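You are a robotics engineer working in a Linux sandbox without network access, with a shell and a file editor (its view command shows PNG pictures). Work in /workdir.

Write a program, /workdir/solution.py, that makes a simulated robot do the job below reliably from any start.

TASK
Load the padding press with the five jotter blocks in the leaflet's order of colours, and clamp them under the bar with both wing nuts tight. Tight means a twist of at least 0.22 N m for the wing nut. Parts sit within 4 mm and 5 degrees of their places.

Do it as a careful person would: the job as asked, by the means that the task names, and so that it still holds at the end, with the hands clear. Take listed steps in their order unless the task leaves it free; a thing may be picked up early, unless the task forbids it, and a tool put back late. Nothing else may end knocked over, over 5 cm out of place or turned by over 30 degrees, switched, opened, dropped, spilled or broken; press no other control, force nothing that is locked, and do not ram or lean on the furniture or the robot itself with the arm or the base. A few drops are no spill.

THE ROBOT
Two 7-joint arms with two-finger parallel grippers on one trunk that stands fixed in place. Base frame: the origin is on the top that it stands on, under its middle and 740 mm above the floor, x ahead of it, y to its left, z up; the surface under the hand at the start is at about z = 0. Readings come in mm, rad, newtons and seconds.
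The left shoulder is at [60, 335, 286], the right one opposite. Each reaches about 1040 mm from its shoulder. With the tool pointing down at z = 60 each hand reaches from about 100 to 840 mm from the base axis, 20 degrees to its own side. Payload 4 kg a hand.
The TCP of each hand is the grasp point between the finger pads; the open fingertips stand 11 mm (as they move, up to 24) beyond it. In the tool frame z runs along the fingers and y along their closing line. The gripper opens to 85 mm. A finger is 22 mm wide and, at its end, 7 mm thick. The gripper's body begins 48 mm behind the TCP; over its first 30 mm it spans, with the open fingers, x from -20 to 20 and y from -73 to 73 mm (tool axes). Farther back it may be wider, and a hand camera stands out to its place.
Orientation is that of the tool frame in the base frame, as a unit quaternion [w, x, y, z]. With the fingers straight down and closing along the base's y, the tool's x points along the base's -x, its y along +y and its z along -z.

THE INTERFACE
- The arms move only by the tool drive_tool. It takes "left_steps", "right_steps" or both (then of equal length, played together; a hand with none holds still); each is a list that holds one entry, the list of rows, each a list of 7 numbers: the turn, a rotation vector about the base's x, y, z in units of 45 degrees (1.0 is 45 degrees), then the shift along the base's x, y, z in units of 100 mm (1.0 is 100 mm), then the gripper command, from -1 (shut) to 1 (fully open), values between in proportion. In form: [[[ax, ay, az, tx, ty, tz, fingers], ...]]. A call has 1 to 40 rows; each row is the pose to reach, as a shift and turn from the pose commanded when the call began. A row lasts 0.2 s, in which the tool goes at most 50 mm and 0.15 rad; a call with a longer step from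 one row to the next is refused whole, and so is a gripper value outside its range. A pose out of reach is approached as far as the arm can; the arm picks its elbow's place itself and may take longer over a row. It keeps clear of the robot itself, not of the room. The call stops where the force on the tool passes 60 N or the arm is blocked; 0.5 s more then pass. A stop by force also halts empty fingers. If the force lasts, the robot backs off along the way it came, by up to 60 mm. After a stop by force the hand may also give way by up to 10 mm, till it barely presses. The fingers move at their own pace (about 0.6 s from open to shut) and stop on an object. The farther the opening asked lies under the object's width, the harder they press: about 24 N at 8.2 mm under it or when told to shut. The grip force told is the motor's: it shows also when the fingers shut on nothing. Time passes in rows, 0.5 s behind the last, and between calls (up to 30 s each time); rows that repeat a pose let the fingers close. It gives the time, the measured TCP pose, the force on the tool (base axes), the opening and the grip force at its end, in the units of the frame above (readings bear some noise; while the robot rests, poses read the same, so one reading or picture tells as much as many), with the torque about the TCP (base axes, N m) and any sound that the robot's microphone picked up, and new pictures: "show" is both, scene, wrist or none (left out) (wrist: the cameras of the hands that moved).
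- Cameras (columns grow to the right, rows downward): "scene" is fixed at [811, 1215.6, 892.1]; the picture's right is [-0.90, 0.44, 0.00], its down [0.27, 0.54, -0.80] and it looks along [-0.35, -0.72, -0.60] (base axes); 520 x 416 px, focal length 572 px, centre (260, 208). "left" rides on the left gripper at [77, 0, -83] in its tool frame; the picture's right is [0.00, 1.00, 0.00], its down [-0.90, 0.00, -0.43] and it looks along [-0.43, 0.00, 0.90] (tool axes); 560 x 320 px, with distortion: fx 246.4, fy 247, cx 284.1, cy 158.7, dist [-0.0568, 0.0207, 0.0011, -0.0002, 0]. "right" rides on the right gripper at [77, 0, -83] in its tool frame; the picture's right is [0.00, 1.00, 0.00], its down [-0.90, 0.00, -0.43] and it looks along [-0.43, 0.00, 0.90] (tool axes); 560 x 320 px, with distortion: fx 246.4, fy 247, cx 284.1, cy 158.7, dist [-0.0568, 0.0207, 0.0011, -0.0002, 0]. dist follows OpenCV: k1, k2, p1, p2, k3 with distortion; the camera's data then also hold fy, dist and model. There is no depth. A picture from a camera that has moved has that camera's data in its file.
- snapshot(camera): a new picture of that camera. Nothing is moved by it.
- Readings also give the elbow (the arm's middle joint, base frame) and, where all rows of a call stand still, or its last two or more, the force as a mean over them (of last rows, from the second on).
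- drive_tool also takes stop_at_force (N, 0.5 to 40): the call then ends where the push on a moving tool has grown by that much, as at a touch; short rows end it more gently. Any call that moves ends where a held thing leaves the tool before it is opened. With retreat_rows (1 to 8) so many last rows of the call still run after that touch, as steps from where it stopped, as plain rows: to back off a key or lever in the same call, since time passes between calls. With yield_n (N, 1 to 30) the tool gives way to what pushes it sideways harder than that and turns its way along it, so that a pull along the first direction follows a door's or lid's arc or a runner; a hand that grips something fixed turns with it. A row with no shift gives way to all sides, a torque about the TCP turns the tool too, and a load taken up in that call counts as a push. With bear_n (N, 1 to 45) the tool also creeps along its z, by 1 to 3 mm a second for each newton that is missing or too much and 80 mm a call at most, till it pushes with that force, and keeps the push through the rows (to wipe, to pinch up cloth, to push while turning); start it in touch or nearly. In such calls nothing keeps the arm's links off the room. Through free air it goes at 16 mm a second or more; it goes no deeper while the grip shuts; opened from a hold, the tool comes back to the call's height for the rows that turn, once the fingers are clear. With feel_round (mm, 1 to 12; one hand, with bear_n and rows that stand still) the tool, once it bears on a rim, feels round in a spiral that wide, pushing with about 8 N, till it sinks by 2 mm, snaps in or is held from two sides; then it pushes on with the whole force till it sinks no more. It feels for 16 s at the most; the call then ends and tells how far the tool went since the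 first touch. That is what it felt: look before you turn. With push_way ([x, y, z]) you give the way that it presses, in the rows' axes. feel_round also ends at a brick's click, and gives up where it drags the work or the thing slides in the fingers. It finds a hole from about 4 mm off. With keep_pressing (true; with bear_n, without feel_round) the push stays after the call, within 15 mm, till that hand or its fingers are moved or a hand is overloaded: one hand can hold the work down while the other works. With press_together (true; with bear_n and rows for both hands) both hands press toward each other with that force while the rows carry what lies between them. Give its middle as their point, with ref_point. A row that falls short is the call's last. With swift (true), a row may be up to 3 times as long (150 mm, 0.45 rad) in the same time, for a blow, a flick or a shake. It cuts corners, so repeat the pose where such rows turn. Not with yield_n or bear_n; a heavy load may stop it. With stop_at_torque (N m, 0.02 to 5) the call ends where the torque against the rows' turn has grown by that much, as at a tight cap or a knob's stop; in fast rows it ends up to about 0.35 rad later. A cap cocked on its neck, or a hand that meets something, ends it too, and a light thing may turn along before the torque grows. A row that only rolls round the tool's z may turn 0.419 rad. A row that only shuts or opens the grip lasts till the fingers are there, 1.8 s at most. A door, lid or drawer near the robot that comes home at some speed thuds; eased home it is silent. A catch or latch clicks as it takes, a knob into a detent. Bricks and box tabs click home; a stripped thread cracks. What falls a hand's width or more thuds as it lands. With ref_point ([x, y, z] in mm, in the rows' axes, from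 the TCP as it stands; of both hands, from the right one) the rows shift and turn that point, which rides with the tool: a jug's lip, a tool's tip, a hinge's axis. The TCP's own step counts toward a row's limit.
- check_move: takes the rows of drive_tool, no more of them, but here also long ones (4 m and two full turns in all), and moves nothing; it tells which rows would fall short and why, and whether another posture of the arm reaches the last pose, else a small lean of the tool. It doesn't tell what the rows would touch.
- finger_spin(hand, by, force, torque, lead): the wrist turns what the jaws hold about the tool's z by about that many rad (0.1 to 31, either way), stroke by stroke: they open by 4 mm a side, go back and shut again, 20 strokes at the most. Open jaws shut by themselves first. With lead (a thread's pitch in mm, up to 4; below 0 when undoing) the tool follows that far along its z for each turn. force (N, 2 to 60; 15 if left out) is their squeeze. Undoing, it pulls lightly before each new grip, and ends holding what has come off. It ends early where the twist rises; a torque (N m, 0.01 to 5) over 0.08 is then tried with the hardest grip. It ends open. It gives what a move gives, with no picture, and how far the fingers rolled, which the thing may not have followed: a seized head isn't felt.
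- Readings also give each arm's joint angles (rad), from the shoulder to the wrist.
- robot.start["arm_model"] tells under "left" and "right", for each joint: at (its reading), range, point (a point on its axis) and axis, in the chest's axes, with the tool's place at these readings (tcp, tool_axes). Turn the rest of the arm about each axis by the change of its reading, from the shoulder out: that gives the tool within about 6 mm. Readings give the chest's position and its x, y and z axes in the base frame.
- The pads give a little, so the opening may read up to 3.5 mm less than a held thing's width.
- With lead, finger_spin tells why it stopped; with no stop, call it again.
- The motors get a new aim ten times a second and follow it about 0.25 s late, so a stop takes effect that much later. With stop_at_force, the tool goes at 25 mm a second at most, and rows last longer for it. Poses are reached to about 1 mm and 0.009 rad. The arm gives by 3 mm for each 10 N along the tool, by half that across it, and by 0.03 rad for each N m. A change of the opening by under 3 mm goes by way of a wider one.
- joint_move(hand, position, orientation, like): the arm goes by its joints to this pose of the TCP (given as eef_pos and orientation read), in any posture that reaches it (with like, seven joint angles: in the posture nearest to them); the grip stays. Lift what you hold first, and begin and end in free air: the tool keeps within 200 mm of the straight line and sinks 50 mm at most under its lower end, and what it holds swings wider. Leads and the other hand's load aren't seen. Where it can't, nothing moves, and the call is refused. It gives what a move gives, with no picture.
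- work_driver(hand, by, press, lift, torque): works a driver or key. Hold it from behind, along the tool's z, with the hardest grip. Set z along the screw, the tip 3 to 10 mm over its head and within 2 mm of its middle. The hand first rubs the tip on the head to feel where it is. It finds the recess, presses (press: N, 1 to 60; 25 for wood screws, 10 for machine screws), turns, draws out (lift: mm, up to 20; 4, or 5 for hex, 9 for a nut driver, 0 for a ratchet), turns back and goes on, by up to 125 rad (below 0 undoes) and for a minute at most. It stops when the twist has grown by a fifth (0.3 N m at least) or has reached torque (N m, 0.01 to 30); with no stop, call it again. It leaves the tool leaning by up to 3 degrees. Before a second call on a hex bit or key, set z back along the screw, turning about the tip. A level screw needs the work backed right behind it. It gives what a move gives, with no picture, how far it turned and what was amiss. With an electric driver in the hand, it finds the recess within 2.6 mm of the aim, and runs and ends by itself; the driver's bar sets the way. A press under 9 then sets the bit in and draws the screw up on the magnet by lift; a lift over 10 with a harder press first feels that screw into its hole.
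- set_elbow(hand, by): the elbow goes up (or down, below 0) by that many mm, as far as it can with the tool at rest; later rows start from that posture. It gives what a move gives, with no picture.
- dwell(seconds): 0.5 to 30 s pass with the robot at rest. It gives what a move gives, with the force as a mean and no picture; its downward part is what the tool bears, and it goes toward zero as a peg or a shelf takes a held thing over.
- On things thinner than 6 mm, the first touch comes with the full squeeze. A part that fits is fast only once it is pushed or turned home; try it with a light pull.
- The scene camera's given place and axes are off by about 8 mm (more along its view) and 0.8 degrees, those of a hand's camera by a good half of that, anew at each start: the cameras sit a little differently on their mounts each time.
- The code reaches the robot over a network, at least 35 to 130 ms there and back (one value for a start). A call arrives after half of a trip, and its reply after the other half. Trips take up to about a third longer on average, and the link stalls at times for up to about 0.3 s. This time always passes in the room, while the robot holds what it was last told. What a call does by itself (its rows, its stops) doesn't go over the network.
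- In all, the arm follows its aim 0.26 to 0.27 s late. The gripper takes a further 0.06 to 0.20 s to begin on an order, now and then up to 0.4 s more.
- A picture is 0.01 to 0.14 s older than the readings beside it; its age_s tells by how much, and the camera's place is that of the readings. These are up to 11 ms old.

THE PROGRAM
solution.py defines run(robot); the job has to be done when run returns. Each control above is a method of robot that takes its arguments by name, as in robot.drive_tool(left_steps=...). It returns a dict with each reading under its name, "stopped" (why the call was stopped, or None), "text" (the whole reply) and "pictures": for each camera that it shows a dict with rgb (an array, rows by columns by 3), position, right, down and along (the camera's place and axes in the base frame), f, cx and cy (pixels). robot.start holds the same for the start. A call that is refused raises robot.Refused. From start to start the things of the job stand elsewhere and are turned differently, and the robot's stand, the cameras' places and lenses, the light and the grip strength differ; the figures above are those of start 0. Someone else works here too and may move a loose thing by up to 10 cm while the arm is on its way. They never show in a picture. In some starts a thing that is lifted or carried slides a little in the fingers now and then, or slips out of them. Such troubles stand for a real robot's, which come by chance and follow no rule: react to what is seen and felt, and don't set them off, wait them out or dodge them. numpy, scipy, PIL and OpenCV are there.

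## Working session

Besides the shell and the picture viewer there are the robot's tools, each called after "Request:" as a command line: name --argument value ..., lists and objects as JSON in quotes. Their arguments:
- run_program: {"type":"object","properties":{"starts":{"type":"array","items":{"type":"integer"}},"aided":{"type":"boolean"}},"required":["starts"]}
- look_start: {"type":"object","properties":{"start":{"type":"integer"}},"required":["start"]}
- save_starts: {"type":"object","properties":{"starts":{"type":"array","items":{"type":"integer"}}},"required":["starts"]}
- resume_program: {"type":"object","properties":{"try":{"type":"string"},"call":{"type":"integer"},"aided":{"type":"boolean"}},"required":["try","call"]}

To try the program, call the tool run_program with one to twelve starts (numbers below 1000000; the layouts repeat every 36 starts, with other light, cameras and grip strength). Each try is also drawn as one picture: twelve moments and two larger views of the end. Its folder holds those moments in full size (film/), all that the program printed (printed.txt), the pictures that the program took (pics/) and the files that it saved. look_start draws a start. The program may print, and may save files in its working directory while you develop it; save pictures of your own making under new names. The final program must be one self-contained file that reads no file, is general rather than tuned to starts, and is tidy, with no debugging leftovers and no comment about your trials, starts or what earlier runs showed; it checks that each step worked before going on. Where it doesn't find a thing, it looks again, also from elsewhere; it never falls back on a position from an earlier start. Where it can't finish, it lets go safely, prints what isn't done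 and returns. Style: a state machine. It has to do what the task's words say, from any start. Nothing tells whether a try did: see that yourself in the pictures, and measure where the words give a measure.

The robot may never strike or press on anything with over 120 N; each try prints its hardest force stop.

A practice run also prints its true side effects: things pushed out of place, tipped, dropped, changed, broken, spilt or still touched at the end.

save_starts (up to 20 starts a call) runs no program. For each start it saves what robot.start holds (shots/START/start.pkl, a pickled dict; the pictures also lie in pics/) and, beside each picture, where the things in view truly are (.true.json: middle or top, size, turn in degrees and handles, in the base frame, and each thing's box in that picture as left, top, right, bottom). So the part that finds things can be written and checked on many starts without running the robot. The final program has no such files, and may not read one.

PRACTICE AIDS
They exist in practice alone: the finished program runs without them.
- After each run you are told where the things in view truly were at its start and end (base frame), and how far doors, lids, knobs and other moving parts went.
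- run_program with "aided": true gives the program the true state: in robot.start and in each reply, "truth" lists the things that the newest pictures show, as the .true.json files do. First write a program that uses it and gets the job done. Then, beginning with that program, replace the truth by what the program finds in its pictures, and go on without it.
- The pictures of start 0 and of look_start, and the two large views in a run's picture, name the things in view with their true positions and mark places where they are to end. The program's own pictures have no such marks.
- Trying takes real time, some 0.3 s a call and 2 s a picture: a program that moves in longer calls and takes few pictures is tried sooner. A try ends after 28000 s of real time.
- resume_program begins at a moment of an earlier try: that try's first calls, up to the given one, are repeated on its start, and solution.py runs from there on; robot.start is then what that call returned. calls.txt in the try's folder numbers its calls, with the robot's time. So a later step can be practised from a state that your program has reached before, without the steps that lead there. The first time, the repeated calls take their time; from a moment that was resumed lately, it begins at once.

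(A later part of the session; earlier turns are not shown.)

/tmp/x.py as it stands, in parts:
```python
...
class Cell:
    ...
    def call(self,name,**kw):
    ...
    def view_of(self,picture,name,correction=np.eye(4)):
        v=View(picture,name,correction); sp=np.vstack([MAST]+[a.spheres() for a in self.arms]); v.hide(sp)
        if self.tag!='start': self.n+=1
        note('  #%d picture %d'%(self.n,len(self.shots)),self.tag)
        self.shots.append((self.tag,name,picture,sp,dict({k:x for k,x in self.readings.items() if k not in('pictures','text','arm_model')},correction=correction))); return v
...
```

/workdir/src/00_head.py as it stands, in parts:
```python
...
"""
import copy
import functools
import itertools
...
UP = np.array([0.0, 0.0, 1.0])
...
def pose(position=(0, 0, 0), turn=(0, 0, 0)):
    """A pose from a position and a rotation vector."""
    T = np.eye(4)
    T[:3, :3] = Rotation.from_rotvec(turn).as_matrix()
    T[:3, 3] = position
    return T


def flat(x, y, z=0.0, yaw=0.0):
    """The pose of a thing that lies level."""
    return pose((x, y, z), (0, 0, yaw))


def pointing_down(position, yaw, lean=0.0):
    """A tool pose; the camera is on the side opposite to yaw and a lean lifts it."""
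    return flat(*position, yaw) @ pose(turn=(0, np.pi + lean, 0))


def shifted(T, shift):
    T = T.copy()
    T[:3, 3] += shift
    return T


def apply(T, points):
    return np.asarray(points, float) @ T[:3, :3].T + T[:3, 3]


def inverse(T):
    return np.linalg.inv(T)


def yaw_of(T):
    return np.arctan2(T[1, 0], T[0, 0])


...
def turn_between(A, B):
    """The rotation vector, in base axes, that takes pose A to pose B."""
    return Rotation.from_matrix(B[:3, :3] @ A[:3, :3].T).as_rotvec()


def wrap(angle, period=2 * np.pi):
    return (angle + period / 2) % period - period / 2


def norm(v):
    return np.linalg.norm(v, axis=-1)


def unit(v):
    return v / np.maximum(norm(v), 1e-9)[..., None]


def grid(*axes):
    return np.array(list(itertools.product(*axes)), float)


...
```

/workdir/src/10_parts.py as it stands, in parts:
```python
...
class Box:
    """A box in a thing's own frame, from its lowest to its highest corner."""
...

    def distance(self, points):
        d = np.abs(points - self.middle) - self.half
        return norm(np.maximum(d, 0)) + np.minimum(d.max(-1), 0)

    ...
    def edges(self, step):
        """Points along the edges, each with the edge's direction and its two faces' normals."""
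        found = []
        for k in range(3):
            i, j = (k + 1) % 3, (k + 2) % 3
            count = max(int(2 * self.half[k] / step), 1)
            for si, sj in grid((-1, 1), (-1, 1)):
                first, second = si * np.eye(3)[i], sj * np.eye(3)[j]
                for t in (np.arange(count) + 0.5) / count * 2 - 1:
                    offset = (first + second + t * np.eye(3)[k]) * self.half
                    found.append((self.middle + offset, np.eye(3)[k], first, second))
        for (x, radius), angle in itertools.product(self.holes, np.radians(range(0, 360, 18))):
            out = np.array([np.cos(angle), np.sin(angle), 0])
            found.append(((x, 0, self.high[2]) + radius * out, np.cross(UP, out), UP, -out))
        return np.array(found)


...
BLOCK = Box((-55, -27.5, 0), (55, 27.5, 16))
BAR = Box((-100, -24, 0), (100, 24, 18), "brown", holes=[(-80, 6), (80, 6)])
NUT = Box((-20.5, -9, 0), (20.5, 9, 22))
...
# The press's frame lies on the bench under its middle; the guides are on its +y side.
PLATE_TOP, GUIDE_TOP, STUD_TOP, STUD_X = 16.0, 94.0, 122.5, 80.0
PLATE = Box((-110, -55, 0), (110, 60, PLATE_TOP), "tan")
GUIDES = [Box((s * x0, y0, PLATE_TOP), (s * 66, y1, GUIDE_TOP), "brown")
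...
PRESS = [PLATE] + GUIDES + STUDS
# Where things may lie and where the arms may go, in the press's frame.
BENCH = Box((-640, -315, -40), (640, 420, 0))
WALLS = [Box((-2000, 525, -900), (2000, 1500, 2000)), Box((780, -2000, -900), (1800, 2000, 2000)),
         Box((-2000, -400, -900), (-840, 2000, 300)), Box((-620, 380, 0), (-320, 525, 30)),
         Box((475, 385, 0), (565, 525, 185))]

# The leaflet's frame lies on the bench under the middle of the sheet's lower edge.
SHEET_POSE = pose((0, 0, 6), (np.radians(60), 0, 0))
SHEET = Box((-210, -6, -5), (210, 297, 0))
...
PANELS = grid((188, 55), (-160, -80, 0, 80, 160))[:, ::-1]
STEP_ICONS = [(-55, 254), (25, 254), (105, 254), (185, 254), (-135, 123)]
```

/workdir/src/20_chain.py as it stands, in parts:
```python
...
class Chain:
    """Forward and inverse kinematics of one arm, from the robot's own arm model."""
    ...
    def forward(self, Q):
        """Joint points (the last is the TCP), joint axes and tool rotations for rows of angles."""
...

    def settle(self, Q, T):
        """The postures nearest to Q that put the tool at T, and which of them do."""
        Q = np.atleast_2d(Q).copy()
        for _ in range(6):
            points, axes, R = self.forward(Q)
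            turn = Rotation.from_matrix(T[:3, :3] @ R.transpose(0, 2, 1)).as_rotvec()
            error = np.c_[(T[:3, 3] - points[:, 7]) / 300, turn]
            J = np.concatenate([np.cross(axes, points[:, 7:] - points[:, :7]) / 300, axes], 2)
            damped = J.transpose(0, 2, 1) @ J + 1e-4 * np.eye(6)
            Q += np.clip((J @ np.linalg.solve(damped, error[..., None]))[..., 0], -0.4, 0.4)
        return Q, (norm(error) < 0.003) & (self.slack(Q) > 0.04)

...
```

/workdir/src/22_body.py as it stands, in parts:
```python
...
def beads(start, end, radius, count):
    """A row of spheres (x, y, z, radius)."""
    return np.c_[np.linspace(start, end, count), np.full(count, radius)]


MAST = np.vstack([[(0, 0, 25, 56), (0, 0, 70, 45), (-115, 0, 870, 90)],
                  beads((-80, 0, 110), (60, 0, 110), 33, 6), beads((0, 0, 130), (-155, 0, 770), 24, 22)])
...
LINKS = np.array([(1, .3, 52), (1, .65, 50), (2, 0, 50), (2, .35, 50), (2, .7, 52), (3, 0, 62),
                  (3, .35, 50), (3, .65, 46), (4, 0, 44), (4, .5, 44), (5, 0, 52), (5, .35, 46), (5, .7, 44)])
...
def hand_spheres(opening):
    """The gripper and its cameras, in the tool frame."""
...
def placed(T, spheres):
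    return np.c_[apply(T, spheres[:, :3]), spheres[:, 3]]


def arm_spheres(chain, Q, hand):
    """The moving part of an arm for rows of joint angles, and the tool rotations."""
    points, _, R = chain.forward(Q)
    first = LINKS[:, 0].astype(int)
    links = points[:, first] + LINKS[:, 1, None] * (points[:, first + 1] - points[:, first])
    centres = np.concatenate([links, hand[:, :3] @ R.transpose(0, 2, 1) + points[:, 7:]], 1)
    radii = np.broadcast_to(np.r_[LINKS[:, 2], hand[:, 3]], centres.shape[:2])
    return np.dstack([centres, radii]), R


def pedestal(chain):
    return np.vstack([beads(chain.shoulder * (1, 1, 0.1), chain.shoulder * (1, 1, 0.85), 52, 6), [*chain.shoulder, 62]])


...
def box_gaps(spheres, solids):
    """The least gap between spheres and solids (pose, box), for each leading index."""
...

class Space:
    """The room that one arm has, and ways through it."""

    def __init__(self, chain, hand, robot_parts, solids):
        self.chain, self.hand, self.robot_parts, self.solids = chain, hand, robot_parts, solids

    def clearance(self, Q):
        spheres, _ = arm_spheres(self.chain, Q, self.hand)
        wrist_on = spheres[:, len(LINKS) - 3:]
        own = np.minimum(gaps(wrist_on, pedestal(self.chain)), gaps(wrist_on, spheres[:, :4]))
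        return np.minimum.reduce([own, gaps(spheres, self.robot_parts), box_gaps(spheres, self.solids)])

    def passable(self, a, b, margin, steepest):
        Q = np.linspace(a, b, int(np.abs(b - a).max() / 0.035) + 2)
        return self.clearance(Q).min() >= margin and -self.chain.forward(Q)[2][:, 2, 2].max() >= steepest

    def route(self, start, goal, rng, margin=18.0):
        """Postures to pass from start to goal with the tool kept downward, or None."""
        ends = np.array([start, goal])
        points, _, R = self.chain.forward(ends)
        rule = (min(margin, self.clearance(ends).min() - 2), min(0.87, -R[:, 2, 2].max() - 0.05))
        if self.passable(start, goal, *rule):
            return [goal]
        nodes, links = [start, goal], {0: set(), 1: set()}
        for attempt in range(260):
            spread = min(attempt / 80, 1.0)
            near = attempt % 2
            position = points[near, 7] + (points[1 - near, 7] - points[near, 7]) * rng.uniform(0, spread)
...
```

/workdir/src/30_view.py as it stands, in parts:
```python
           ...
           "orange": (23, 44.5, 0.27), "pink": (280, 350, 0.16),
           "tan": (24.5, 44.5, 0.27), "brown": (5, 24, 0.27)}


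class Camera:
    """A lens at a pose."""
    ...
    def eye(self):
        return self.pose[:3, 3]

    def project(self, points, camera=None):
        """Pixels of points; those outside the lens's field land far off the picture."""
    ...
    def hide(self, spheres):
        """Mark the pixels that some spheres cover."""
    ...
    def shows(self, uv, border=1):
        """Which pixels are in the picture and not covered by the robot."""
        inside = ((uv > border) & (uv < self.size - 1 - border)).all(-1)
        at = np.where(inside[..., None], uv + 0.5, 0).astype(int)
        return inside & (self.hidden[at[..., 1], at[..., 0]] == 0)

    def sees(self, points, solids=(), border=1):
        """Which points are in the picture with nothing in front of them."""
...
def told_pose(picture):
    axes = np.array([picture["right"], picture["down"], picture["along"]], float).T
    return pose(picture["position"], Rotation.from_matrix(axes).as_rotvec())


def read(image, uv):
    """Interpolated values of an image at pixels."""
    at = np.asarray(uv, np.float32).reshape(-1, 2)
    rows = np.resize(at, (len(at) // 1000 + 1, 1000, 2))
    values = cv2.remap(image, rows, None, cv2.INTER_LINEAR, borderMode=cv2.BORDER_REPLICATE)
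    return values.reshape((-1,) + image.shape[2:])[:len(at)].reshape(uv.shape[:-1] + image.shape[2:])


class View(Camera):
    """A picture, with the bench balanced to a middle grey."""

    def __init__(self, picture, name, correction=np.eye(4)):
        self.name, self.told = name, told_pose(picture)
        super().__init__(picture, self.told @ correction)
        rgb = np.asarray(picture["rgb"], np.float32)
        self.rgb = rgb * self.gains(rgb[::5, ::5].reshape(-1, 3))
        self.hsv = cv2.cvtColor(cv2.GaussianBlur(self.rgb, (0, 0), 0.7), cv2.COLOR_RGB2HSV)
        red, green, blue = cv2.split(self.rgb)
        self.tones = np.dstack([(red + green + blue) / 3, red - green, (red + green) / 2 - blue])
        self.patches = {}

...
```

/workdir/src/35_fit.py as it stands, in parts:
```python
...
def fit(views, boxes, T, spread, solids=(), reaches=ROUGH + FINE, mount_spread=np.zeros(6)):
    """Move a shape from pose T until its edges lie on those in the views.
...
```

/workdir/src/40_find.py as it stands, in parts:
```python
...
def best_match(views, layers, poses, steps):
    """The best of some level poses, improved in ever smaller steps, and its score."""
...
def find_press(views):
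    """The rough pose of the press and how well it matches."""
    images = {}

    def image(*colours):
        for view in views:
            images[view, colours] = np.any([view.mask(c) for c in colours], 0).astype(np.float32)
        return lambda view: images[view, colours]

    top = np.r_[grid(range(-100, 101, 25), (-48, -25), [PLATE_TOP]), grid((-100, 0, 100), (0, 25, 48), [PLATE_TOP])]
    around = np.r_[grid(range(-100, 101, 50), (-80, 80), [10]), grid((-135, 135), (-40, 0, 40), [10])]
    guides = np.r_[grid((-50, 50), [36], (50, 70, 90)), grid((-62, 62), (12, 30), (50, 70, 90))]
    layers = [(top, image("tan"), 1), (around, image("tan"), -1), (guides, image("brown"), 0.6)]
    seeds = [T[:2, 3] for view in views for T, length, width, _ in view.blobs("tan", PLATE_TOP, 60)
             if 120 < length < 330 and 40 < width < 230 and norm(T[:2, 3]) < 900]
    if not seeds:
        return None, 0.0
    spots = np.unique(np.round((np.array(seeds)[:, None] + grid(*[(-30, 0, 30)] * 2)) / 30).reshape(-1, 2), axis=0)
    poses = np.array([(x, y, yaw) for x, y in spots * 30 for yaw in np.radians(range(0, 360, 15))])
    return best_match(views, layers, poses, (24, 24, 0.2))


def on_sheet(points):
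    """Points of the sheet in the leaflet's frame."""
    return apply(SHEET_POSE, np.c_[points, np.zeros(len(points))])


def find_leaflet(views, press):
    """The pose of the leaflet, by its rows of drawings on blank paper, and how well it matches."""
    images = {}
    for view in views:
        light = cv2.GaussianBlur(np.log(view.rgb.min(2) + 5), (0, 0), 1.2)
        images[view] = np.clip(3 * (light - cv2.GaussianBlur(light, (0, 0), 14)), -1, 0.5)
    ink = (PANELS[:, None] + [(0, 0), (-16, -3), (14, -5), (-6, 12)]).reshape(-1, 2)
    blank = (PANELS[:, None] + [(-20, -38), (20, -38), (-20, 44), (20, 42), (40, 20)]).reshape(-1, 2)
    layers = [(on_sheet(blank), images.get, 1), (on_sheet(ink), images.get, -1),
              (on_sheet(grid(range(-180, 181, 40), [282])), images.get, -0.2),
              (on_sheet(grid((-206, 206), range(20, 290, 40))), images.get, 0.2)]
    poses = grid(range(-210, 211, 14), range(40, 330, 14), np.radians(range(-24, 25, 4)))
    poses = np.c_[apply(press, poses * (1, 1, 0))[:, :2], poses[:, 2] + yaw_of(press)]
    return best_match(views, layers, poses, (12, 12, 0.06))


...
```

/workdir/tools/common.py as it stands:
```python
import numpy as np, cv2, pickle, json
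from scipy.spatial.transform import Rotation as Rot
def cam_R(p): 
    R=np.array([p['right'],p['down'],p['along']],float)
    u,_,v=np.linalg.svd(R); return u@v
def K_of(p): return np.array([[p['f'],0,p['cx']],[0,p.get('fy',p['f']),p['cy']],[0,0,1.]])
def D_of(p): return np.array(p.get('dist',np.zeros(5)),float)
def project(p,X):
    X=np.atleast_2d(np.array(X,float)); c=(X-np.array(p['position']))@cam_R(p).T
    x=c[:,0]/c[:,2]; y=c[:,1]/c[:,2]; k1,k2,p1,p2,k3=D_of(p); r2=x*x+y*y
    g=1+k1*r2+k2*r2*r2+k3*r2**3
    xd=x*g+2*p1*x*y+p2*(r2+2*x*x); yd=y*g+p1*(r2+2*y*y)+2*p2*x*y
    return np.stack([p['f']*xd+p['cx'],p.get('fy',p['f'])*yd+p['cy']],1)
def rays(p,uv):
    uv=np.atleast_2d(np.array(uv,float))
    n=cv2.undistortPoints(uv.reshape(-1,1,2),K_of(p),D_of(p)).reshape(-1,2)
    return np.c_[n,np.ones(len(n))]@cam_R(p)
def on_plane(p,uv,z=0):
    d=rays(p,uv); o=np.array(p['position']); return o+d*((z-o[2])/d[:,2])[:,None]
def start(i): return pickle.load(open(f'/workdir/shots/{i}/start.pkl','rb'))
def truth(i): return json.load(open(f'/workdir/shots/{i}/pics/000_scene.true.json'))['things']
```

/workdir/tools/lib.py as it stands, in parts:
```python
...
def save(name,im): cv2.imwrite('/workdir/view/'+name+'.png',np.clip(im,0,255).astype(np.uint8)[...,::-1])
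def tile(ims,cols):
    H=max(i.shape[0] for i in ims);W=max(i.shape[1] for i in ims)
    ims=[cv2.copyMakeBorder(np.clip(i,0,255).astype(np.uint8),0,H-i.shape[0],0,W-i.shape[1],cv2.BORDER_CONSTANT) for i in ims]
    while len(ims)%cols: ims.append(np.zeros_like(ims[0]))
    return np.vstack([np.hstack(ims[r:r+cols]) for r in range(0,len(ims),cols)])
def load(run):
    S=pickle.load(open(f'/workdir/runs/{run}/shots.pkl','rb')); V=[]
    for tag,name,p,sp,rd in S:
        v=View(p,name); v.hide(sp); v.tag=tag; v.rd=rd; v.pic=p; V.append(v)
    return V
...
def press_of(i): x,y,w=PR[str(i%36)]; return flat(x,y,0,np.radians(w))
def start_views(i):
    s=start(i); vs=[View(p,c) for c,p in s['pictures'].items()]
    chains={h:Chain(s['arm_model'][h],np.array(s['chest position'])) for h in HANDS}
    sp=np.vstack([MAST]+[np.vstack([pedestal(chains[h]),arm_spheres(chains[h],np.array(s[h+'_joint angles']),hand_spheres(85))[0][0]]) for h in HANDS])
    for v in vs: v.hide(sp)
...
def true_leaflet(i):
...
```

View /workdir/view/a.png

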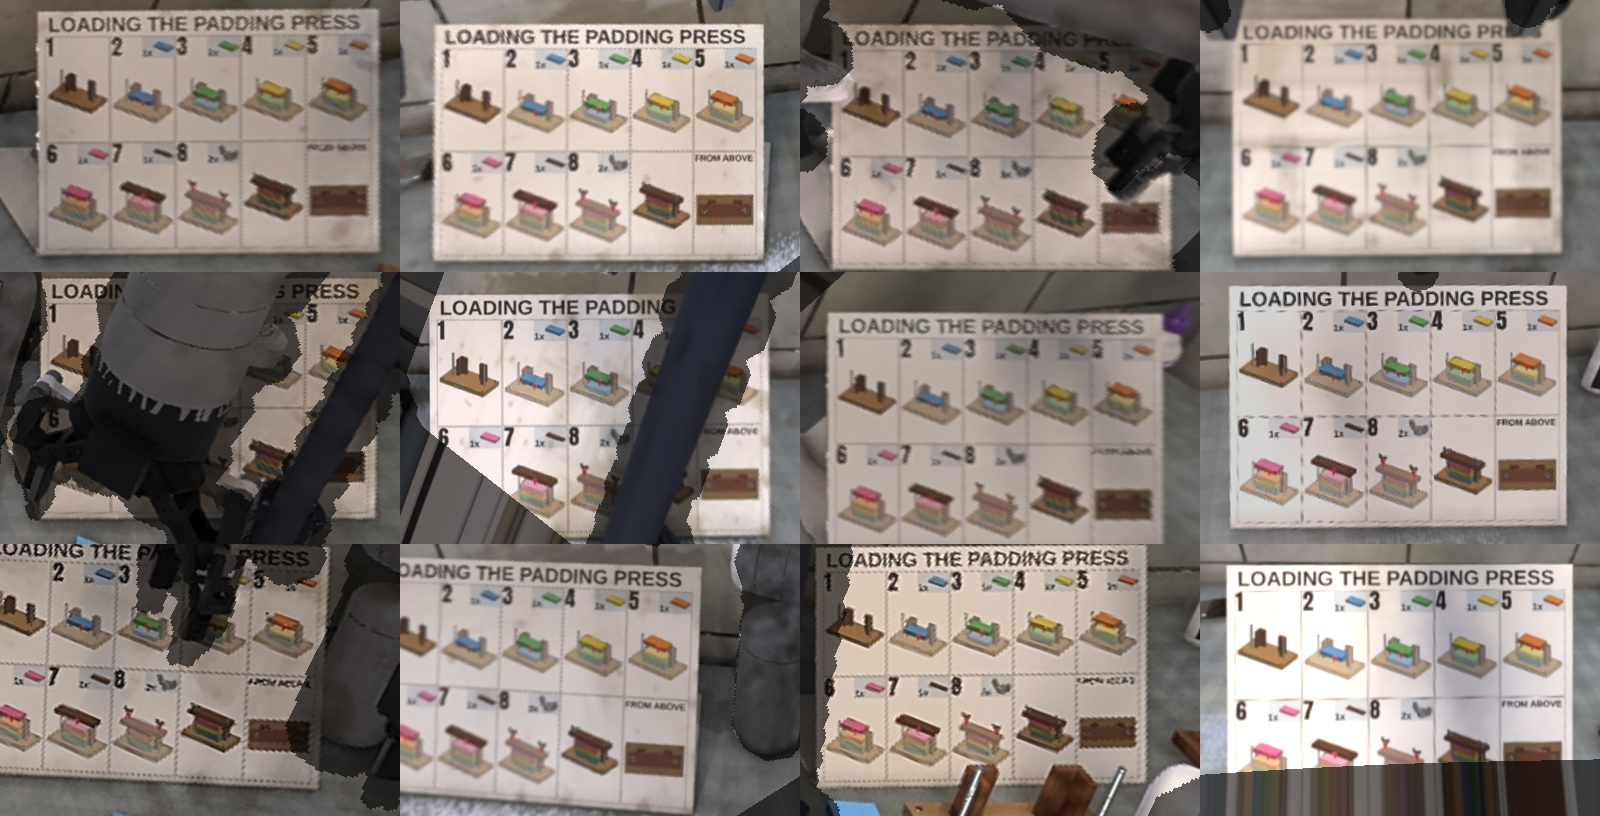

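```bash
cd /workdir; python3 - <<'E'
s=open('src/40_find.py').read()
i=s.index('def find_leaflet')
s=s[:i]+'''def find_leaflet(view, press):
    """The pose of the leaflet, by its rows of drawings on blank paper, and how well it matches."""
    light = cv2.GaussianBlur(np.log(view.rgb.min(2) + 5), (0, 0), 1.2)
    image = np.clip(3 * (light - cv2.GaussianBlur(light, (0, 0), 14)), -1, 0.5)
    ink = (PANELS[:, None] + [(0, 0), (-16, -3), (14, -5), (-6, 12)]).reshape(-1, 2)
    blank = (PANELS[:, None] + [(-20, -38), (20, -38), (-20, 44), (20, 42), (40, 20)]).reshape(-1, 2)
    title, margins = grid(range(-180, 181, 40), [282]), grid((-206, 206), range(20, 290, 40))
    layers = [(on_sheet(points), lambda view: image, weight)
              for points, weight in ((blank, 1), (ink, -1), (title, -0.2), (margins, 0.2))]
    poses = grid(range(-240, 241, 14), range(20, 350, 14), np.radians(range(-24, 25, 4)))
    poses = np.c_[apply(press, poses * (1, 1, 0))[:, :2], poses[:, 2] + yaw_of(press)]
    return best_match([view], layers, poses, (12, 12, 0.06))


def icon_colours(view, leaflet):
    hues = []
    for icon in STEP_ICONS:
        uv = view.project(apply(leaflet, on_sheet(icon + grid(range(-18, 19, 2), range(-14, 15, 2)))))
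        if view.shows(uv).mean() < 0.8:
            hues.append((-1,0)); continue
        colours = read(view.rgb, uv)[view.shows(uv)]
        colours = colours / np.median(colours[colours.sum(1) >= np.percentile(colours.sum(1), 60)], 0)
        chroma = colours.max(1) - colours.min(1)
        vivid = colours[chroma >= np.percentile(chroma, 95)].mean(0)
        hues.append((cv2.cvtColor(vivid[None, None], cv2.COLOR_RGB2HSV)[0, 0,0],np.ptp(vivid)))
    return hues
'''
open('src/40_find.py','w').write(s)
E
cat > tools/t.py <<'E'
exec(open('/workdir/tools/lib.py').read())
C=[(i,start_views(i)[0]) for i in range(36)]+[(r,v) for r in (0,3,4,11,25,35) for v in load('008_start%d'%r) if v.tag=='leaflet']
for i,v in C:
    L,sc=find_leaflet(v,press_of(i)); Lt=true_leaflet(i)
    print(i,v.name[0],'%.2f'%sc,None if Lt is None else ((inverse(Lt)@L)[:2,3].round(),round(np.degrees(yaw_of(inverse(Lt)@L)))),*['%d/%.2f'%h for h in icon_colours(v,L)])
E
time python3 tools/t.py
```

```text
0 s 1.31 (array([20.,  9.]), -2) 207/0.30 109/0.22 49/0.45 21/0.41 339/0.37
1 s 1.27 (array([-30.,   1.]), 0) -1/0.00 -1/0.00 48/0.43 22/0.41 -1/0.00
2 s 1.32 (array([15.,  9.]), -2) 207/0.33 111/0.25 49/0.49 -1/0.00 340/0.42
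3 s 1.34 (array([ -4., -22.]), -1) 207/0.30 121/0.19 -1/0.00 -1/0.00 337/0.33
4 s 1.23 None -1/0.00 -1/0.00 -1/0.00 -1/0.00 -1/0.00
5 s 1.41 (array([-3.,  5.]), 1) 207/0.32 111/0.25 49/0.44 26/0.45 340/0.40
6 s 1.28 None 208/0.30 115/0.22 -1/0.00 23/0.42 -1/0.00
7 s 1.37 (array([-2.,  3.]), 0) -1/0.00 112/0.24 -1/0.00 -1/0.00 338/0.32
8 s 1.14 (array([-27.,   1.]), 0) -1/0.00 -1/0.00 -1/0.00 23/0.29 341/0.25
9 s 1.43 (array([15.,  0.]), 0) 207/0.31 110/0.24 48/0.48 24/0.50 341/0.37
10 s 1.32 (array([31., 19.]), -1) -1/0.00 126/0.14 50/0.27 23/0.28 329/0.22
11 s 1.26 (array([-26., -30.]), 1) 206/0.27 114/0.20 50/0.33 23/0.38 340/0.34
12 s 1.49 (array([-6., 11.]), -2) 207/0.31 111/0.22 49/0.46 25/0.45 334/0.35
13 s 1.47 (array([21., 21.]), -2) 209/0.25 112/0.17 48/0.41 -1/0.00 335/0.32
14 s 1.32 (array([-18.,  -1.]), 0) 208/0.31 108/0.25 -1/0.00 -1/0.00 342/0.33
15 s 1.21 (array([90., 77.]), -2) 212/0.12 101/0.13 -1/0.00 -1/0.00 340/0.22
16 s 1.32 (array([-19.,  20.]), 1) 206/0.26 108/0.23 -1/0.00 -1/0.00 341/0.31
17 s 1.34 (array([-16.,  13.]), 0) -1/0.00 -1/0.00 -1/0.00 24/0.53 342/0.29
18 s 1.29 (array([ 1., 29.]), -1) -1/0.00 -1/0.00 49/0.42 23/0.43 340/0.35
19 s 1.27 (array([163.,  42.]), 2) -1/0.00 -1/0.00 -1/0.00 -1/0.00 26/0.07
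20 s 1.18 (array([137.,  87.]), -1) 206/0.05 71/0.11 48/0.15 27/0.22 359/0.17
21 s 1.37 (array([-1.,  7.]), 0) 206/0.25 109/0.21 47/0.43 21/0.40 341/0.37
22 s 1.37 (array([ 24., -34.]), -2) -1/0.00 -1/0.00 48/0.57 -1/0.00 339/0.36
23 s 1.34 (array([-4., 17.]), 2) 208/0.26 -1/0.00 -1/0.00 -1/0.00 342/0.30
24 s 1.31 (array([7., 2.]), -3) 209/0.31 119/0.19 -1/0.00 -1/0.00 334/0.29
25 s 1.43 (array([30., 54.]), -3) 207/0.32 -1/0.00 -1/0.00 -1/0.00 335/0.35
26 s 0.87 (array([-4.,  2.]), -2) -1/0.00 -1/0.00 -1/0.00 -1/0.00 -1/0.00
27 s 1.38 (array([9., 7.]), -2) 208/0.34 109/0.27 -1/0.00 -1/0.00 340/0.37
28 s 1.26 (array([ 11., -10.]), -1) -1/0.00 -1/0.00 -1/0.00 -1/0.00 340/0.40
29 s 1.40 (array([-0., -1.]), 1) 207/0.33 111/0.27 48/0.58 24/0.64 339/0.34
30 s 1.40 (array([26., 16.]), 2) 207/0.32 -1/0.00 -1/0.00 41/0.08 340/0.38
31 s 1.09 (array([ 17., -24.]), 1) -1/0.00 110/0.23 48/0.45 23/0.47 -1/0.00
32 s 1.27 (array([-3.,  8.]), -1) 207/0.30 -1/0.00 -1/0.00 -1/0.00 338/0.31
33 s 1.35 (array([12., 14.]), 0) -1/0.00 111/0.23 -1/0.00 -1/0.00 -1/0.00
34 s 1.19 (array([-3., -2.]), 1) -1/0.00 -1/0.00 -1/0.00 -1/0.00 340/0.31
35 s 1.42 (array([ 1., 51.]), -1) 205/0.27 107/0.23 48/0.46 23/0.45 335/0.33
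0 r 1.35 (array([-2., -4.]), -1) 207/0.33 114/0.25 49/0.56 24/0.53 339/0.33
3 r 1.34 (array([ 0., -2.]), -1) 207/0.32 118/0.22 49/0.45 22/0.43 338/0.34
4 r 1.28 None 208/0.39 112/0.27 -1/0.00 -1/0.00 339/0.46
11 l 1.41 (array([7., 6.]), 0) 205/0.35 112/0.26 49/0.57 26/0.60 339/0.39
25 l 1.41 (array([-7.,  3.]), 0) 205/0.31 111/0.26 50/0.55 24/0.59 339/0.32
35 r 1.31 (array([3., 1.]), 1) 207/0.36 112/0.27 48/0.62 24/0.65 341/0.45
real	0m20.969s
user	0m20.048s
sys	0m1.149s
```

```bash
cd /workdir; grep -n "picture\|in hand\|touch \[" runs/015_start0/log.txt | cut -c1-120 | head -30; cat > tools/t.py <<'E'
exec(open('/workdir/tools/lib.py').read())
S=pickle.load(open('runs/015_start0/shots.pkl','rb')); ims=[]
for k in (1,2,3,7,8):
    im=S[k][2]['rgb']; ims.append(cv2.resize(im[60:320,160:410],None,fx=2,fy=2,interpolation=cv2.INTER_CUBIC))
S=pickle.load(open('runs/016_start0/shots.pkl','rb'))
im=S[0][2]['rgb']; ims.append(cv2.resize(im[60:320,160:410],None,fx=2,fy=2,interpolation=cv2.INTER_CUBIC))
save('a',tile(ims,3))
E
python3 tools/t.py
```

```text
4:  #152 picture 0 nut
7:  #154 picture 1 nut
14:  #159 picture 2 nut
15:in hand [2.6 0.0 -0.0 | -0.0 0.0 0.0] 0.5098673627510134 0.25911060450098344 [-0.1  0.  25.8]
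17:touch [79.9 0.5 124.6 | 0.3 0.3 175.4] stopped in row 15 (right hand): the force on the tool changed by as much as wa
83:  #210 picture 3 nut
87:  #214 picture 4 nut
99:  #224 picture 5 nut
102:  #226 picture 6 nut
110:  #232 picture 7 nut
111:in hand [-0.4 0.0 0.0 | -0.0 0.0 -0.0] 0.6823876630722228 0.4833261540125848 [ 0.33  0.   25.1 ]
113:touch [-79.4 0.8 122.7 | -0.3 0.0 85.5] stopped in row 13 (left hand): the force on the tool changed by as much as w
183:  #286 picture 8 nut
187:  #290 picture 9 nut
```

View /workdir/view/a.png

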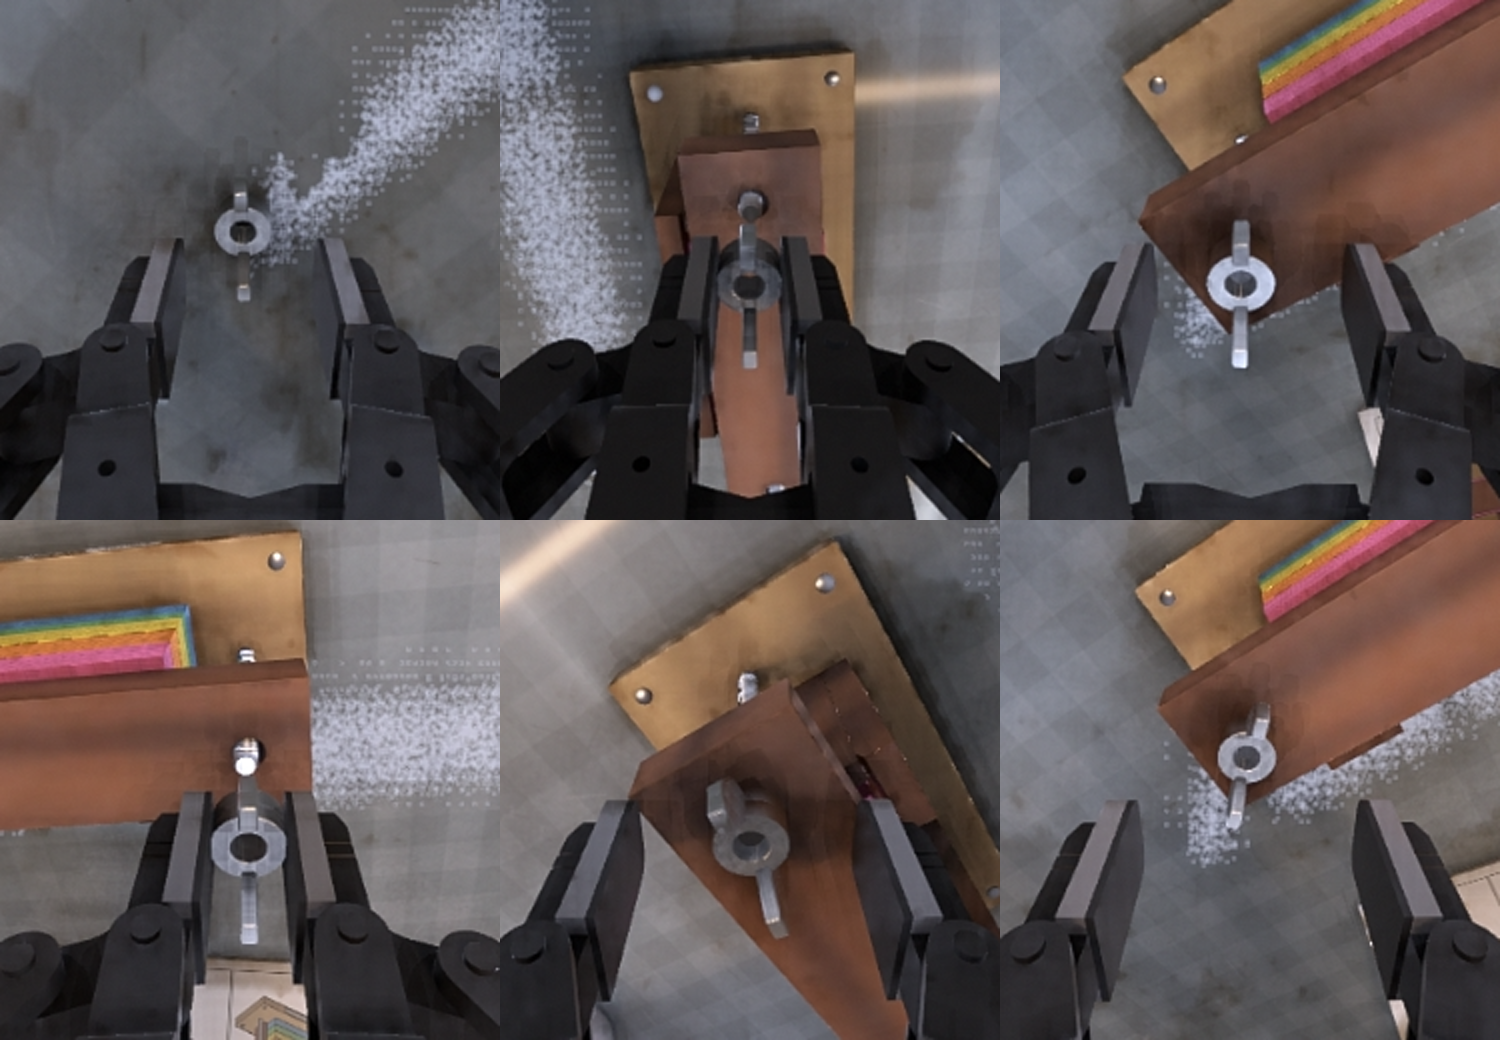

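```bash
cd /workdir; grep -h "ENGAGE\|^pull\|^touch" runs/01[2-5]_start0/log.txt | cut -c1-60 | tr '\n' ';'; echo; sed -n 16,36p runs/015_start0/log.txt | cut -c1-230; python3 - <<'E'
import pickle
s=pickle.load(open('/workdir/shots/0/start.pkl','rb')); print(s['arm_model']['left']['range']); print(s.keys())
E
```

```text
touch [79.9 -0.1 124.2 | 0.0 -0.3 -119.7];touch [79.4 -0.4 124.6 | 0.0 0.6 165.5];touch [79.9 0.5 124.6 | 0.3 0.3 175.4] stopped in row 15 (ri;ENGAGE 0 -0.10;ENGAGE 1 -0.10;ENGAGE 2 -0.10;ENGAGE 3 -0.20;ENGAGE 4 -1.80;ENGAGE 5 -2.10;ENGAGE 6 -2.20;ENGAGE 7 -2.40;pull 121.70000000000002;touch [-79.4 0.8 122.7 | -0.3 0.0 85.5] stopped in row 13 (l;ENGAGE 0 -0.20;ENGAGE 1 -0.50;ENGAGE 2 -0.70;ENGAGE 3 -0.80;ENGAGE 4 -1.10;ENGAGE 5 -1.50;ENGAGE 6 -2.00;ENGAGE 7 -2.10;pull 121.99999999999994;
  #160 350.7 drive_tool right [245.9 138.1 150.4] F [0.3 1.  0.2] M [0.01 0.01 0.02] w 18.1 24.2 stopped in row 15 (right hand): the force on the tool changed by as much as was asked 
touch [79.9 0.5 124.6 | 0.3 0.3 175.4] stopped in row 15 (right hand): the force on the tool changed by as much as was asked; the commanded pose now lies on the row's line, as far along as the tool got
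  #161 352.2 drive_tool right [246.5 138.2 150.3] F [ 1.  -1.3  3. ] M [ 0.   -0.08  0.02] w 18.1 23.7  
ENGAGE 0 -0.10
  #162 353.8 drive_tool right [246.3 138.3 150.3] F [ 1.  -0.1  4.9] M [0.01 0.02 0.01] w 18.1 23.6  
ENGAGE 1 -0.10
  #163 355.3 drive_tool right [246.5 138.2 150.3] F [ 1.2 -0.1  4.6] M [ 0.02 -0.04  0.01] w 18.1 23.7  
ENGAGE 2 -0.10
  #164 356.9 drive_tool right [246.3 138.2 150.2] F [-1.  -2.   6.2] M [-0.05  0.09  0.  ] w 18.1 23.7  
ENGAGE 3 -0.20
  #165 358.4 drive_tool right [245.2 138.6 148.6] F [-2.2 -1.9  4.1] M [-0.02 -0.01  0.  ] w 18.1 23.8  
ENGAGE 4 -1.80
  #166 360.0 drive_tool right [245.5 137.9 148.3] F [-1.5 -2.5  5.1] M [0.02 0.04 0.07] w 18.1 23.7  
ENGAGE 5 -2.10
  #167 361.6 drive_tool right [245.4 137.  148.2] F [-1.7 -3.1  5.8] M [0.   0.01 0.04] w 18.1 23.5  
ENGAGE 6 -2.20
  #168 363.1 drive_tool right [244.4 136.5 148. ] F [-3.4 -4.3  4.4] M [-0.04  0.01  0.05] w 18.1 23.6  
ENGAGE 7 -2.40
  #169 365.7 drive_tool right [244.4 136.7 148. ] F [-1.5 -3.1 -5.3] M [-0.04  0.    0.03] w 18.1 23.4  
pull 121.70000000000002
  #170 367.3 drive_tool right [244.4 136.6 148. ] F [-0.2 -1.3 -0.1] M [-0.01  0.04  0.01] w 51.9 0.1  
[[-3.05433, 3.05433], [-2.19911, 2.19911], [-3.05433, 3.05433], [0.03491, 2.53073], [-3.05433, 3.05433], [-2.04204, 2.04204], [-3.05433, 3.05433]]
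dict_keys(['stopped', 'text', 'time', 'left_eef_pos', 'left_orientation', 'left_ft_force', 'left_moment', 'left_grip_width', 'left_grip_force', 'left_joint angles', 'left_elbow', 'right_eef_pos', 'right_orientation', 'right_ft_force', 'right_moment', 'right_grip_width', 'right_grip_force', 'right_joint angles', 'right_elbow', 'chest position', 'chest axes', 'pictures', 'arm_model'])
```

```bash
cd /workdir; mkdir -p old; cp -r src old/src1; python3 - <<'E'
import re
def sub(f,a,b,n=1):
    s=open(f).read(); assert a in s,(f,a); open(f,'w').write(s.replace(a,b,n))
sub('src/00_head.py','import copy\n','import collections\nimport copy\n')
sub('src/00_head.py','def wrap(','''def apart(A, B):
    """The distance and the angle between two poses."""
    return norm(A[:3, 3] - B[:3, 3]), norm(turn_between(A, B))


def turned_like(T, other):
    """A two-ended thing's pose, taken the way round that is nearer to another pose."""
    return T if T[:3, 0] @ other[:3, 0] >= 0 else T @ flat(0, 0, 0, np.pi)


def wrap(''')
sub('src/10_parts.py','holes=[(-80, 6), (80, 6)]','holes=[(-80, 5.3), (80, 5.3)]')
sub('src/10_parts.py','PLATE_TOP, GUIDE_TOP, STUD_TOP, STUD_X = 16.0, 94.0, 122.5, 80.0\n','PLATE_TOP, GUIDE_TOP, STUD_TOP, STUD_X = 16.0, 94.0, 126.0, 80.0\nSTACK_FOOT, BAR_TOP, THREAD_TOP = 18.0, 116.0, 122.5\n')
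s=open('src/10_parts.py').read()
i=s.index('BENCH = '); j=s.index("# The leaflet's frame")
s=s[:i]+'''BENCH = Box((-640, -315, -40), (640, 420, 0))
WALLS = [Box((-2000, 505, -900), (2000, 1500, 2000)), Box((750, -2000, -900), (1800, 2000, 2000)),
         Box((-2000, -400, -900), (-820, 2000, 300)), Box((-620, 380, 0), (-320, 525, 30)),
         Box((470, 380, 0), (570, 525, 190))]
LEVEL = Box((-2000, -2000, -100), (2000, 2000, 0))

'''+s[j:]
s=s.replace('''            for si, sj in grid((-1, 1), (-1, 1)):''','''            for si, sj in grid((-1, 1), (-1, 1)):''')
s=s.replace('''    def distance(self, points):''','''    def grown(self, by):
        return Box(self.low - by, self.high + by)

    def spheres(self):
        """Spheres that fill a flat box."""
        radius = self.half[2] + 3
        spans = [np.linspace(6 - half, half - 6, int(half / 8) + 1) for half in self.half[:2]]
        return np.c_[grid(*spans, [self.middle[2]], [radius])]

    def distance(self, points):''')
open('src/10_parts.py','w').write(s)

sub('src/20_chain.py','def settle(self, Q, T):','def settle(self, Q, T, rounds=5):')
sub('src/20_chain.py','for _ in range(6):\n            points','for _ in range(rounds):\n            points')
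sub('src/20_chain.py','''    def settle(''','''    def tool_at(self, q):
        points, _, R = self.forward(q)
        return pose(points[0, 7], Rotation.from_matrix(R[0]).as_rotvec())

    def settle(''')

s=open('src/22_body.py').read()
i=s.index('class Space'); j=s.index('    def passable')
s=s[:i]+'''class Space:
    """The room that one arm has, and ways through it."""

    def __init__(self, chain, hand, robot_parts, room, things):
        self.chain, self.hand, self.robot_parts, self.room, self.things = chain, hand, robot_parts, room, things
        self.pedestal = pedestal(chain)

    def gaps(self, Q):
        """For rows of joint angles, the least gap to the robot and the room, and that to the things."""
        spheres = arm_spheres(self.chain, Q, self.hand)
        wrist_on = spheres[:, len(LINKS) - 3:]
        wide = [gaps(wrist_on, self.pedestal), gaps(wrist_on, spheres[:, :4]),
                gaps(spheres, self.robot_parts), box_gaps(spheres, self.room)]
        return np.minimum.reduce(wide), box_gaps(spheres, self.things)

    def clearance(self, Q):
        wide, close = self.gaps(Q)
        return np.minimum(wide, close - 8)

'''+s[j:]
s=s.replace('''    """The moving part of an arm for rows of joint angles, and the tool rotations."""''','''    """The moving part of an arm for rows of joint angles."""''').replace('return np.dstack([centres, radii]), R','return np.dstack([centres, radii])')
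open('src/22_body.py','w').write(s)

sub('src/30_view.py','''    def __init__(self, picture, name, correction=np.eye(4)):
        self.name, self.told = name, told_pose(picture)
        super().__init__(picture, self.told @ correction)
''','''    def __init__(self, picture, T, error):
        super().__init__(picture, T)
        self.error = error
''')
sub('src/30_view.py','"""A picture, with the bench balanced to a middle grey."""','"""A picture, with the bench balanced to a middle grey; error is how far off its rays may point."""')

s=open('src/40_find.py').read()
i=s.index('def icon_colours')
s=s[:i]+'''def read_steps(view, leaflet):
    """The block colours that a view shows, by step; empty unless they fit the leaflet's layout."""
    steps = {}
    for step, icon in enumerate(STEP_ICONS):
        uv = view.project(apply(leaflet, on_sheet(icon + grid(range(-18, 19, 2), range(-14, 15, 2)))))
        if view.shows(uv).mean() < 0.8:
            continue
        colours = read(view.rgb, uv)[view.shows(uv)] + 1
        colours /= np.median(colours[colours.sum(1) >= np.percentile(colours.sum(1), 60)], 0)
        chroma = np.ptp(colours, axis=1)
        vivid = colours[chroma >= np.percentile(chroma, 95)].mean(0)
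        hue = cv2.cvtColor(vivid[None, None], cv2.COLOR_RGB2HSV)[0, 0, 0]
        off, steps[step] = min((abs(wrap(hue - printed, 360)), name) for name, printed in PRINTED_HUES.items())
        if off > 22 or np.ptp(vivid) < 0.13:
            return {}
    return steps if len(set(steps.values())) == len(steps) >= 3 else {}
'''
s=s.replace('"""The rough pose of the press and how well it matches."""','"""The pose of the press, or None where no view bears it out."""')
s=s.replace('        return None, 0.0\n    spots','        return None\n    spots')
s=s.replace('''    return best_match(views, layers, poses, (24, 24, 0.2))
''','''    rough, _ = best_match(views, layers, poses, (24, 24, 0.2))
    found = []
    for view in views:
        if view.sees(apply(rough, top)).mean() > 0.3:
            T, _, share, count = fit([view], PRESS, rough, (20, 20, 0, 0, 0, 0.15))
            if share > 0.65 and count > 130:
                found.append((count / view.error, T))
    return max(found, key=first)[1] if found else None
''')
open('src/40_find.py','w').write(s)
sub('src/30_view.py','''"brown": (5, 24, 0.27)}
''','''"brown": (5, 24, 0.27)}
# The hues of the leaflet's drawings, against its paper.
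PRINTED_HUES = {"blue": 207, "green": 112, "yellow": 50, "orange": 23, "pink": 338}
''')
sub('src/00_head.py','def grid(','''def first(option):
    return option[0]


def grid(''')
E
cat > src/50_arm.py <<'E'


# ---------------------------------------------------------------- moving an arm

class Setback(Exception):
    """A step did not work; the state machine takes stock and tries again."""


# Tool poses that an arm can pass one after another, its postures there, and how awkward that is.
Reach = collections.namedtuple("Reach", "cost arm path postures")


class Arm:
    """One arm with its gripper and camera."""

    def __init__(self, cell, name):
        self.cell, self.name = cell, name
        start = cell.robot.start
        self.chain = Chain(start["arm_model"][name], np.array(start["chest position"], float))
        self.lens = start["pictures"][name]
        self.mount = inverse(self.tool) @ told_pose(self.lens)
        self.opening = 85.0
        self.press = None    # the press's pose as this arm's calibrated camera has it
        self.held = None     # the part in the fingers
        self.hold = None     # its pose in the tool frame

    def reading(self, key):
        return np.array(self.cell.readings[f"{self.name}_{key}"], float)

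    @property
    def other(self):
        return next(arm for arm in self.cell.arms if arm is not self)

    @property
    def tool(self):
        turn = Rotation.from_quat(np.roll(self.reading("orientation"), -1)).as_rotvec()
        return pose(self.reading("eef_pos"), turn)

    @property
    def joints(self):
        return self.reading("joint angles")

    @property
    def width(self):
        return float(self.reading("grip_width"))

    def hand(self):
        load = placed(self.hold, self.held.box.spheres()) if self.held else np.zeros((0, 4))
        return np.vstack([hand_spheres(self.width), load])

    def spheres(self):
        return np.vstack([pedestal(self.chain), arm_spheres(self.chain, self.joints, hand_spheres(self.width))[0]])

    def space(self, hand=None, without=None, other_aside=True):
        """This arm's room, as it is once the other arm has made way or as it is now."""
        other = self.other.chain
        column = np.vstack([pedestal(other), beads(other.shoulder, other.shoulder + 420 * UP, 62, 7)])
        parts = np.vstack([MAST, column if other_aside else self.other.spheres()])
        things = self.cell.things(without) + [(np.eye(4), LEVEL)]
        return Space(self.chain, self.hand() if hand is None else hand, parts, self.cell.room(), things)

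    def reach(self, path, space, least=0.5, wide_least=7.0):
        """The best way to work along tool poses that end in free air, or None."""
        hands = np.array([placed(T, space.hand) for T in path])
        if box_gaps(hands, space.things).min() < least or gaps(hands, space.robot_parts).min() < wide_least:
            return None
        Q, cost = self.chain.postures(path[0])
        good, room, slack, postures = True, np.inf, np.inf, []
        for T in path if len(Q) else ():
            Q, settled = self.chain.settle(Q, T, 3)
            wide, close = space.gaps(Q)
            good = good & settled & (wide >= wide_least) & (close >= least)
            room, slack = np.minimum(room, wide), np.minimum(slack, self.chain.slack(Q))
            postures.append(Q)
        if not len(Q) or not good.any():
            return None
        cost = cost + np.maximum(40 - room, 0) / 20 + 4 * np.maximum(0.25 - slack, 0) + 0.12 * norm(Q - self.joints)
        best = np.where(good, cost, np.inf).argmin()
        return Reach(cost[best], self, path, np.array(postures)[:, best])

    def command(self, control, **arguments):
        """Run a control that moves this arm; tells whether it ran to its end."""
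        reply = self.cell.call(control, **arguments)
        if self.held and self.width < self.held.width - 7:
            part, self.held = self.held, None
            self.cell.lose(part, self.tool[:3, 3])
            raise Setback(f"the {part.name} slipped out of the fingers")
        return not reply["stopped"]

    def play(self, steps, **options):
        """Play steps, each a turn and a shift from the present pose."""
        rows = [[*(4 / np.pi * np.asarray(turn)), *(np.asarray(shift) / 100), self.opening / 42.5 - 1] for turn, shift in steps]
        return self.command("drive_tool", **{f"{self.name}_steps": [np.array(rows).tolist()]}, **options)

    def drive(self, *legs, **options):
        """Go along straight legs, each a pose and a speed."""
        steps, start, last = [], self.tool, self.tool
        for T, speed in legs:
            turn, shift = turn_between(last, T), T[:3, 3] - last[:3, 3]
            count = int(max(norm(shift) / (0.2 * speed), norm(turn) / 0.1)) + 1
            for share in np.arange(1, count + 1) / count:
                steps.append((turn_between(start, pose(turn=share * turn) @ last), last[:3, 3] + share * shift - start[:3, 3]))
            last = T
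        return self.play(steps, **options)

    def move(self, T, speed=100, within=3.0):
        """Go straight to a pose in free air."""
        for _ in range(3):
            if not self.drive((T, speed)):
                raise Setback(f"the {self.name} hand was stopped on its way")
            distance, angle = apart(self.tool, T)
            if distance < within and angle < within / 80:
                return
        if distance > 3 or angle > 0.04:
            raise Setback(f"the {self.name} hand falls short of its aim")

    def lower(self, *legs, force=3.0):
        """Go down along legs till something is touched; a stop with nothing borne is passed over."""
        idle = self.reading("ft_force")
        for _ in range(3):
            legs = [leg for leg in legs[:-1] if leg[0][2, 3] < self.tool[2, 3]] + [legs[-1]]
            if self.drive(*legs, stop_at_force=force) or norm(self.reading("ft_force") - idle) > 0.6 * force:
                return

    def roll(self, angle, sink=0.0, step=0.25, **options):
        """Turn clockwise, as seen from above, and sink along with it."""
        shares = np.linspace(0, 1, int(abs(angle) / step) + 2)[1:]
        return self.play([(-share * angle * UP, -share * sink * UP) for share in shares], **options)

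    def grip(self, opening):
        self.opening = float(np.clip(opening, 0, 85))
        self.play([(np.zeros(3), np.zeros(3))])

    def let_go(self, opening):
        self.held = None
        self.grip(opening)

    def travel(self, reach):
        """Go by a planned way to the free end of a reach, with the other arm out of the way."""
        goal, rng = reach.postures[-1], self.cell.rng
        way = self.space().route(self.joints, goal, rng)
        if way and self.claim(np.vstack([between([self.joints] + way, 0.2), reach.postures])):
            way = self.space(other_aside=False).route(self.joints, goal, rng)
        if not way:
            raise Setback(f"the {self.name} arm finds no way")
        self.cell.busy = self
        self.follow(way, reach.path[-1])

    def claim(self, postures):
        """Have the other arm keep clear of some postures; tells whether it had to move."""
        needed = arm_spheres(self.chain, postures, self.hand()).reshape(-1, 4)
        in_the_way = gaps(needed, arm_spheres(self.other.chain, self.other.joints, self.other.hand())[0, 2:]) < 35
        if in_the_way:
            self.other.make_way(needed)
        return in_the_way

    def make_way(self, needed):
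        """Fold the arm and turn it away from some spheres, and from the press."""
        Q = np.array([(turn, lean, 0, bend, 0, np.pi - lean - bend, 0) for turn in np.radians(range(-165, 166, 15))
                      for lean, bend in ((-0.15, 1.55), (-0.45, 1.75), (0.1, 1.15))]) * self.chain.signs
        Q[:, 6] = np.clip(self.joints[6], -2.8, 2.8)
        space, spheres = self.space(other_aside=False), arm_spheres(self.chain, Q, self.hand())[:, 2:]
        above_press = beads(self.cell.press[:3, 3], self.cell.press[:3, 3] + 600 * UP, 130, 6)
        merit = (np.minimum(gaps(spheres, needed), 120) + 0.25 * np.minimum(gaps(spheres, above_press), 200)
                 - 8 * norm(Q - self.joints))
        clear = (space.clearance(Q) > 25) & (self.chain.slack(Q) > 0.08)
        for k in [k for k in np.argsort(-merit) if clear[k]][:6]:
            way = space.route(self.joints, Q[k], self.cell.rng)
            if way:
                return self.follow(way, self.chain.tool_at(Q[k]))
        raise Setback(f"the {self.name} arm cannot make way")

    def follow(self, way, T):
        """Pass some postures in joint moves short enough to stay near the planned way."""
        for start, end in zip([self.joints] + way, way):
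            count = int(np.abs(end - start)[:6].max() / 1.0) + 1
            for k, q in enumerate(np.linspace(start, end, count + 1)[1:], 1):
                target = T if end is way[-1] and k == count else self.chain.tool_at(q)
                quaternion = np.roll(Rotation.from_matrix(target[:3, :3]).as_quat(), 1)
                if not self.command("joint_move", hand=self.name, position=target[:3, 3].tolist(),
                                    orientation=quaternion.tolist(), like=q.tolist()):
                    raise Setback(f"the {self.name} arm was stopped on its way")

    def camera_at(self, T):
        """The camera as it would be with the tool at T."""
        camera = Camera(self.lens, T @ self.mount)
        camera.hide(np.vstack([placed(T, hand_spheres(self.width)), MAST, pedestal(self.chain), pedestal(self.other.chain)]))
        return camera

    def aimed_at(self, point, distance, yaw, lean):
        """The tool pose that shows a point at a distance, a little above the picture's middle."""
        T = pointing_down((0, 0, 0), yaw, lean)
        camera = T @ self.mount
        return shifted(T, point - distance * camera[:3, :3] @ unit(np.array([0, -0.13, 1])) - camera[:3, 3])

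    def look(self):
        picture = self.cell.picture(self.name)
        return self.cell.view_of(picture, self.tool @ self.mount, 0.02 if self.press is None else 0.008)
E
python3 - <<'E'
def sub(f,a,b,n=1):
    s=open(f).read(); assert a in s,(f,a); open(f,'w').write(s.replace(a,b,n))
f='/workdir/src/22_body.py'
sub(f,'''        Q = np.linspace(a, b, int(np.abs(b - a).max() / 0.035) + 2)
''','''        Q = between([a, b], 0.035)
''')
sub(f,'class Space:','''def between(way, step):
    """Postures along a way, at most a step apart."""
    return np.vstack([np.linspace(a, b, int(np.abs(b - a).max() / step) + 2) for a, b in zip(way, way[1:])])


class Space:''')
E
```

```text
(no output)
```

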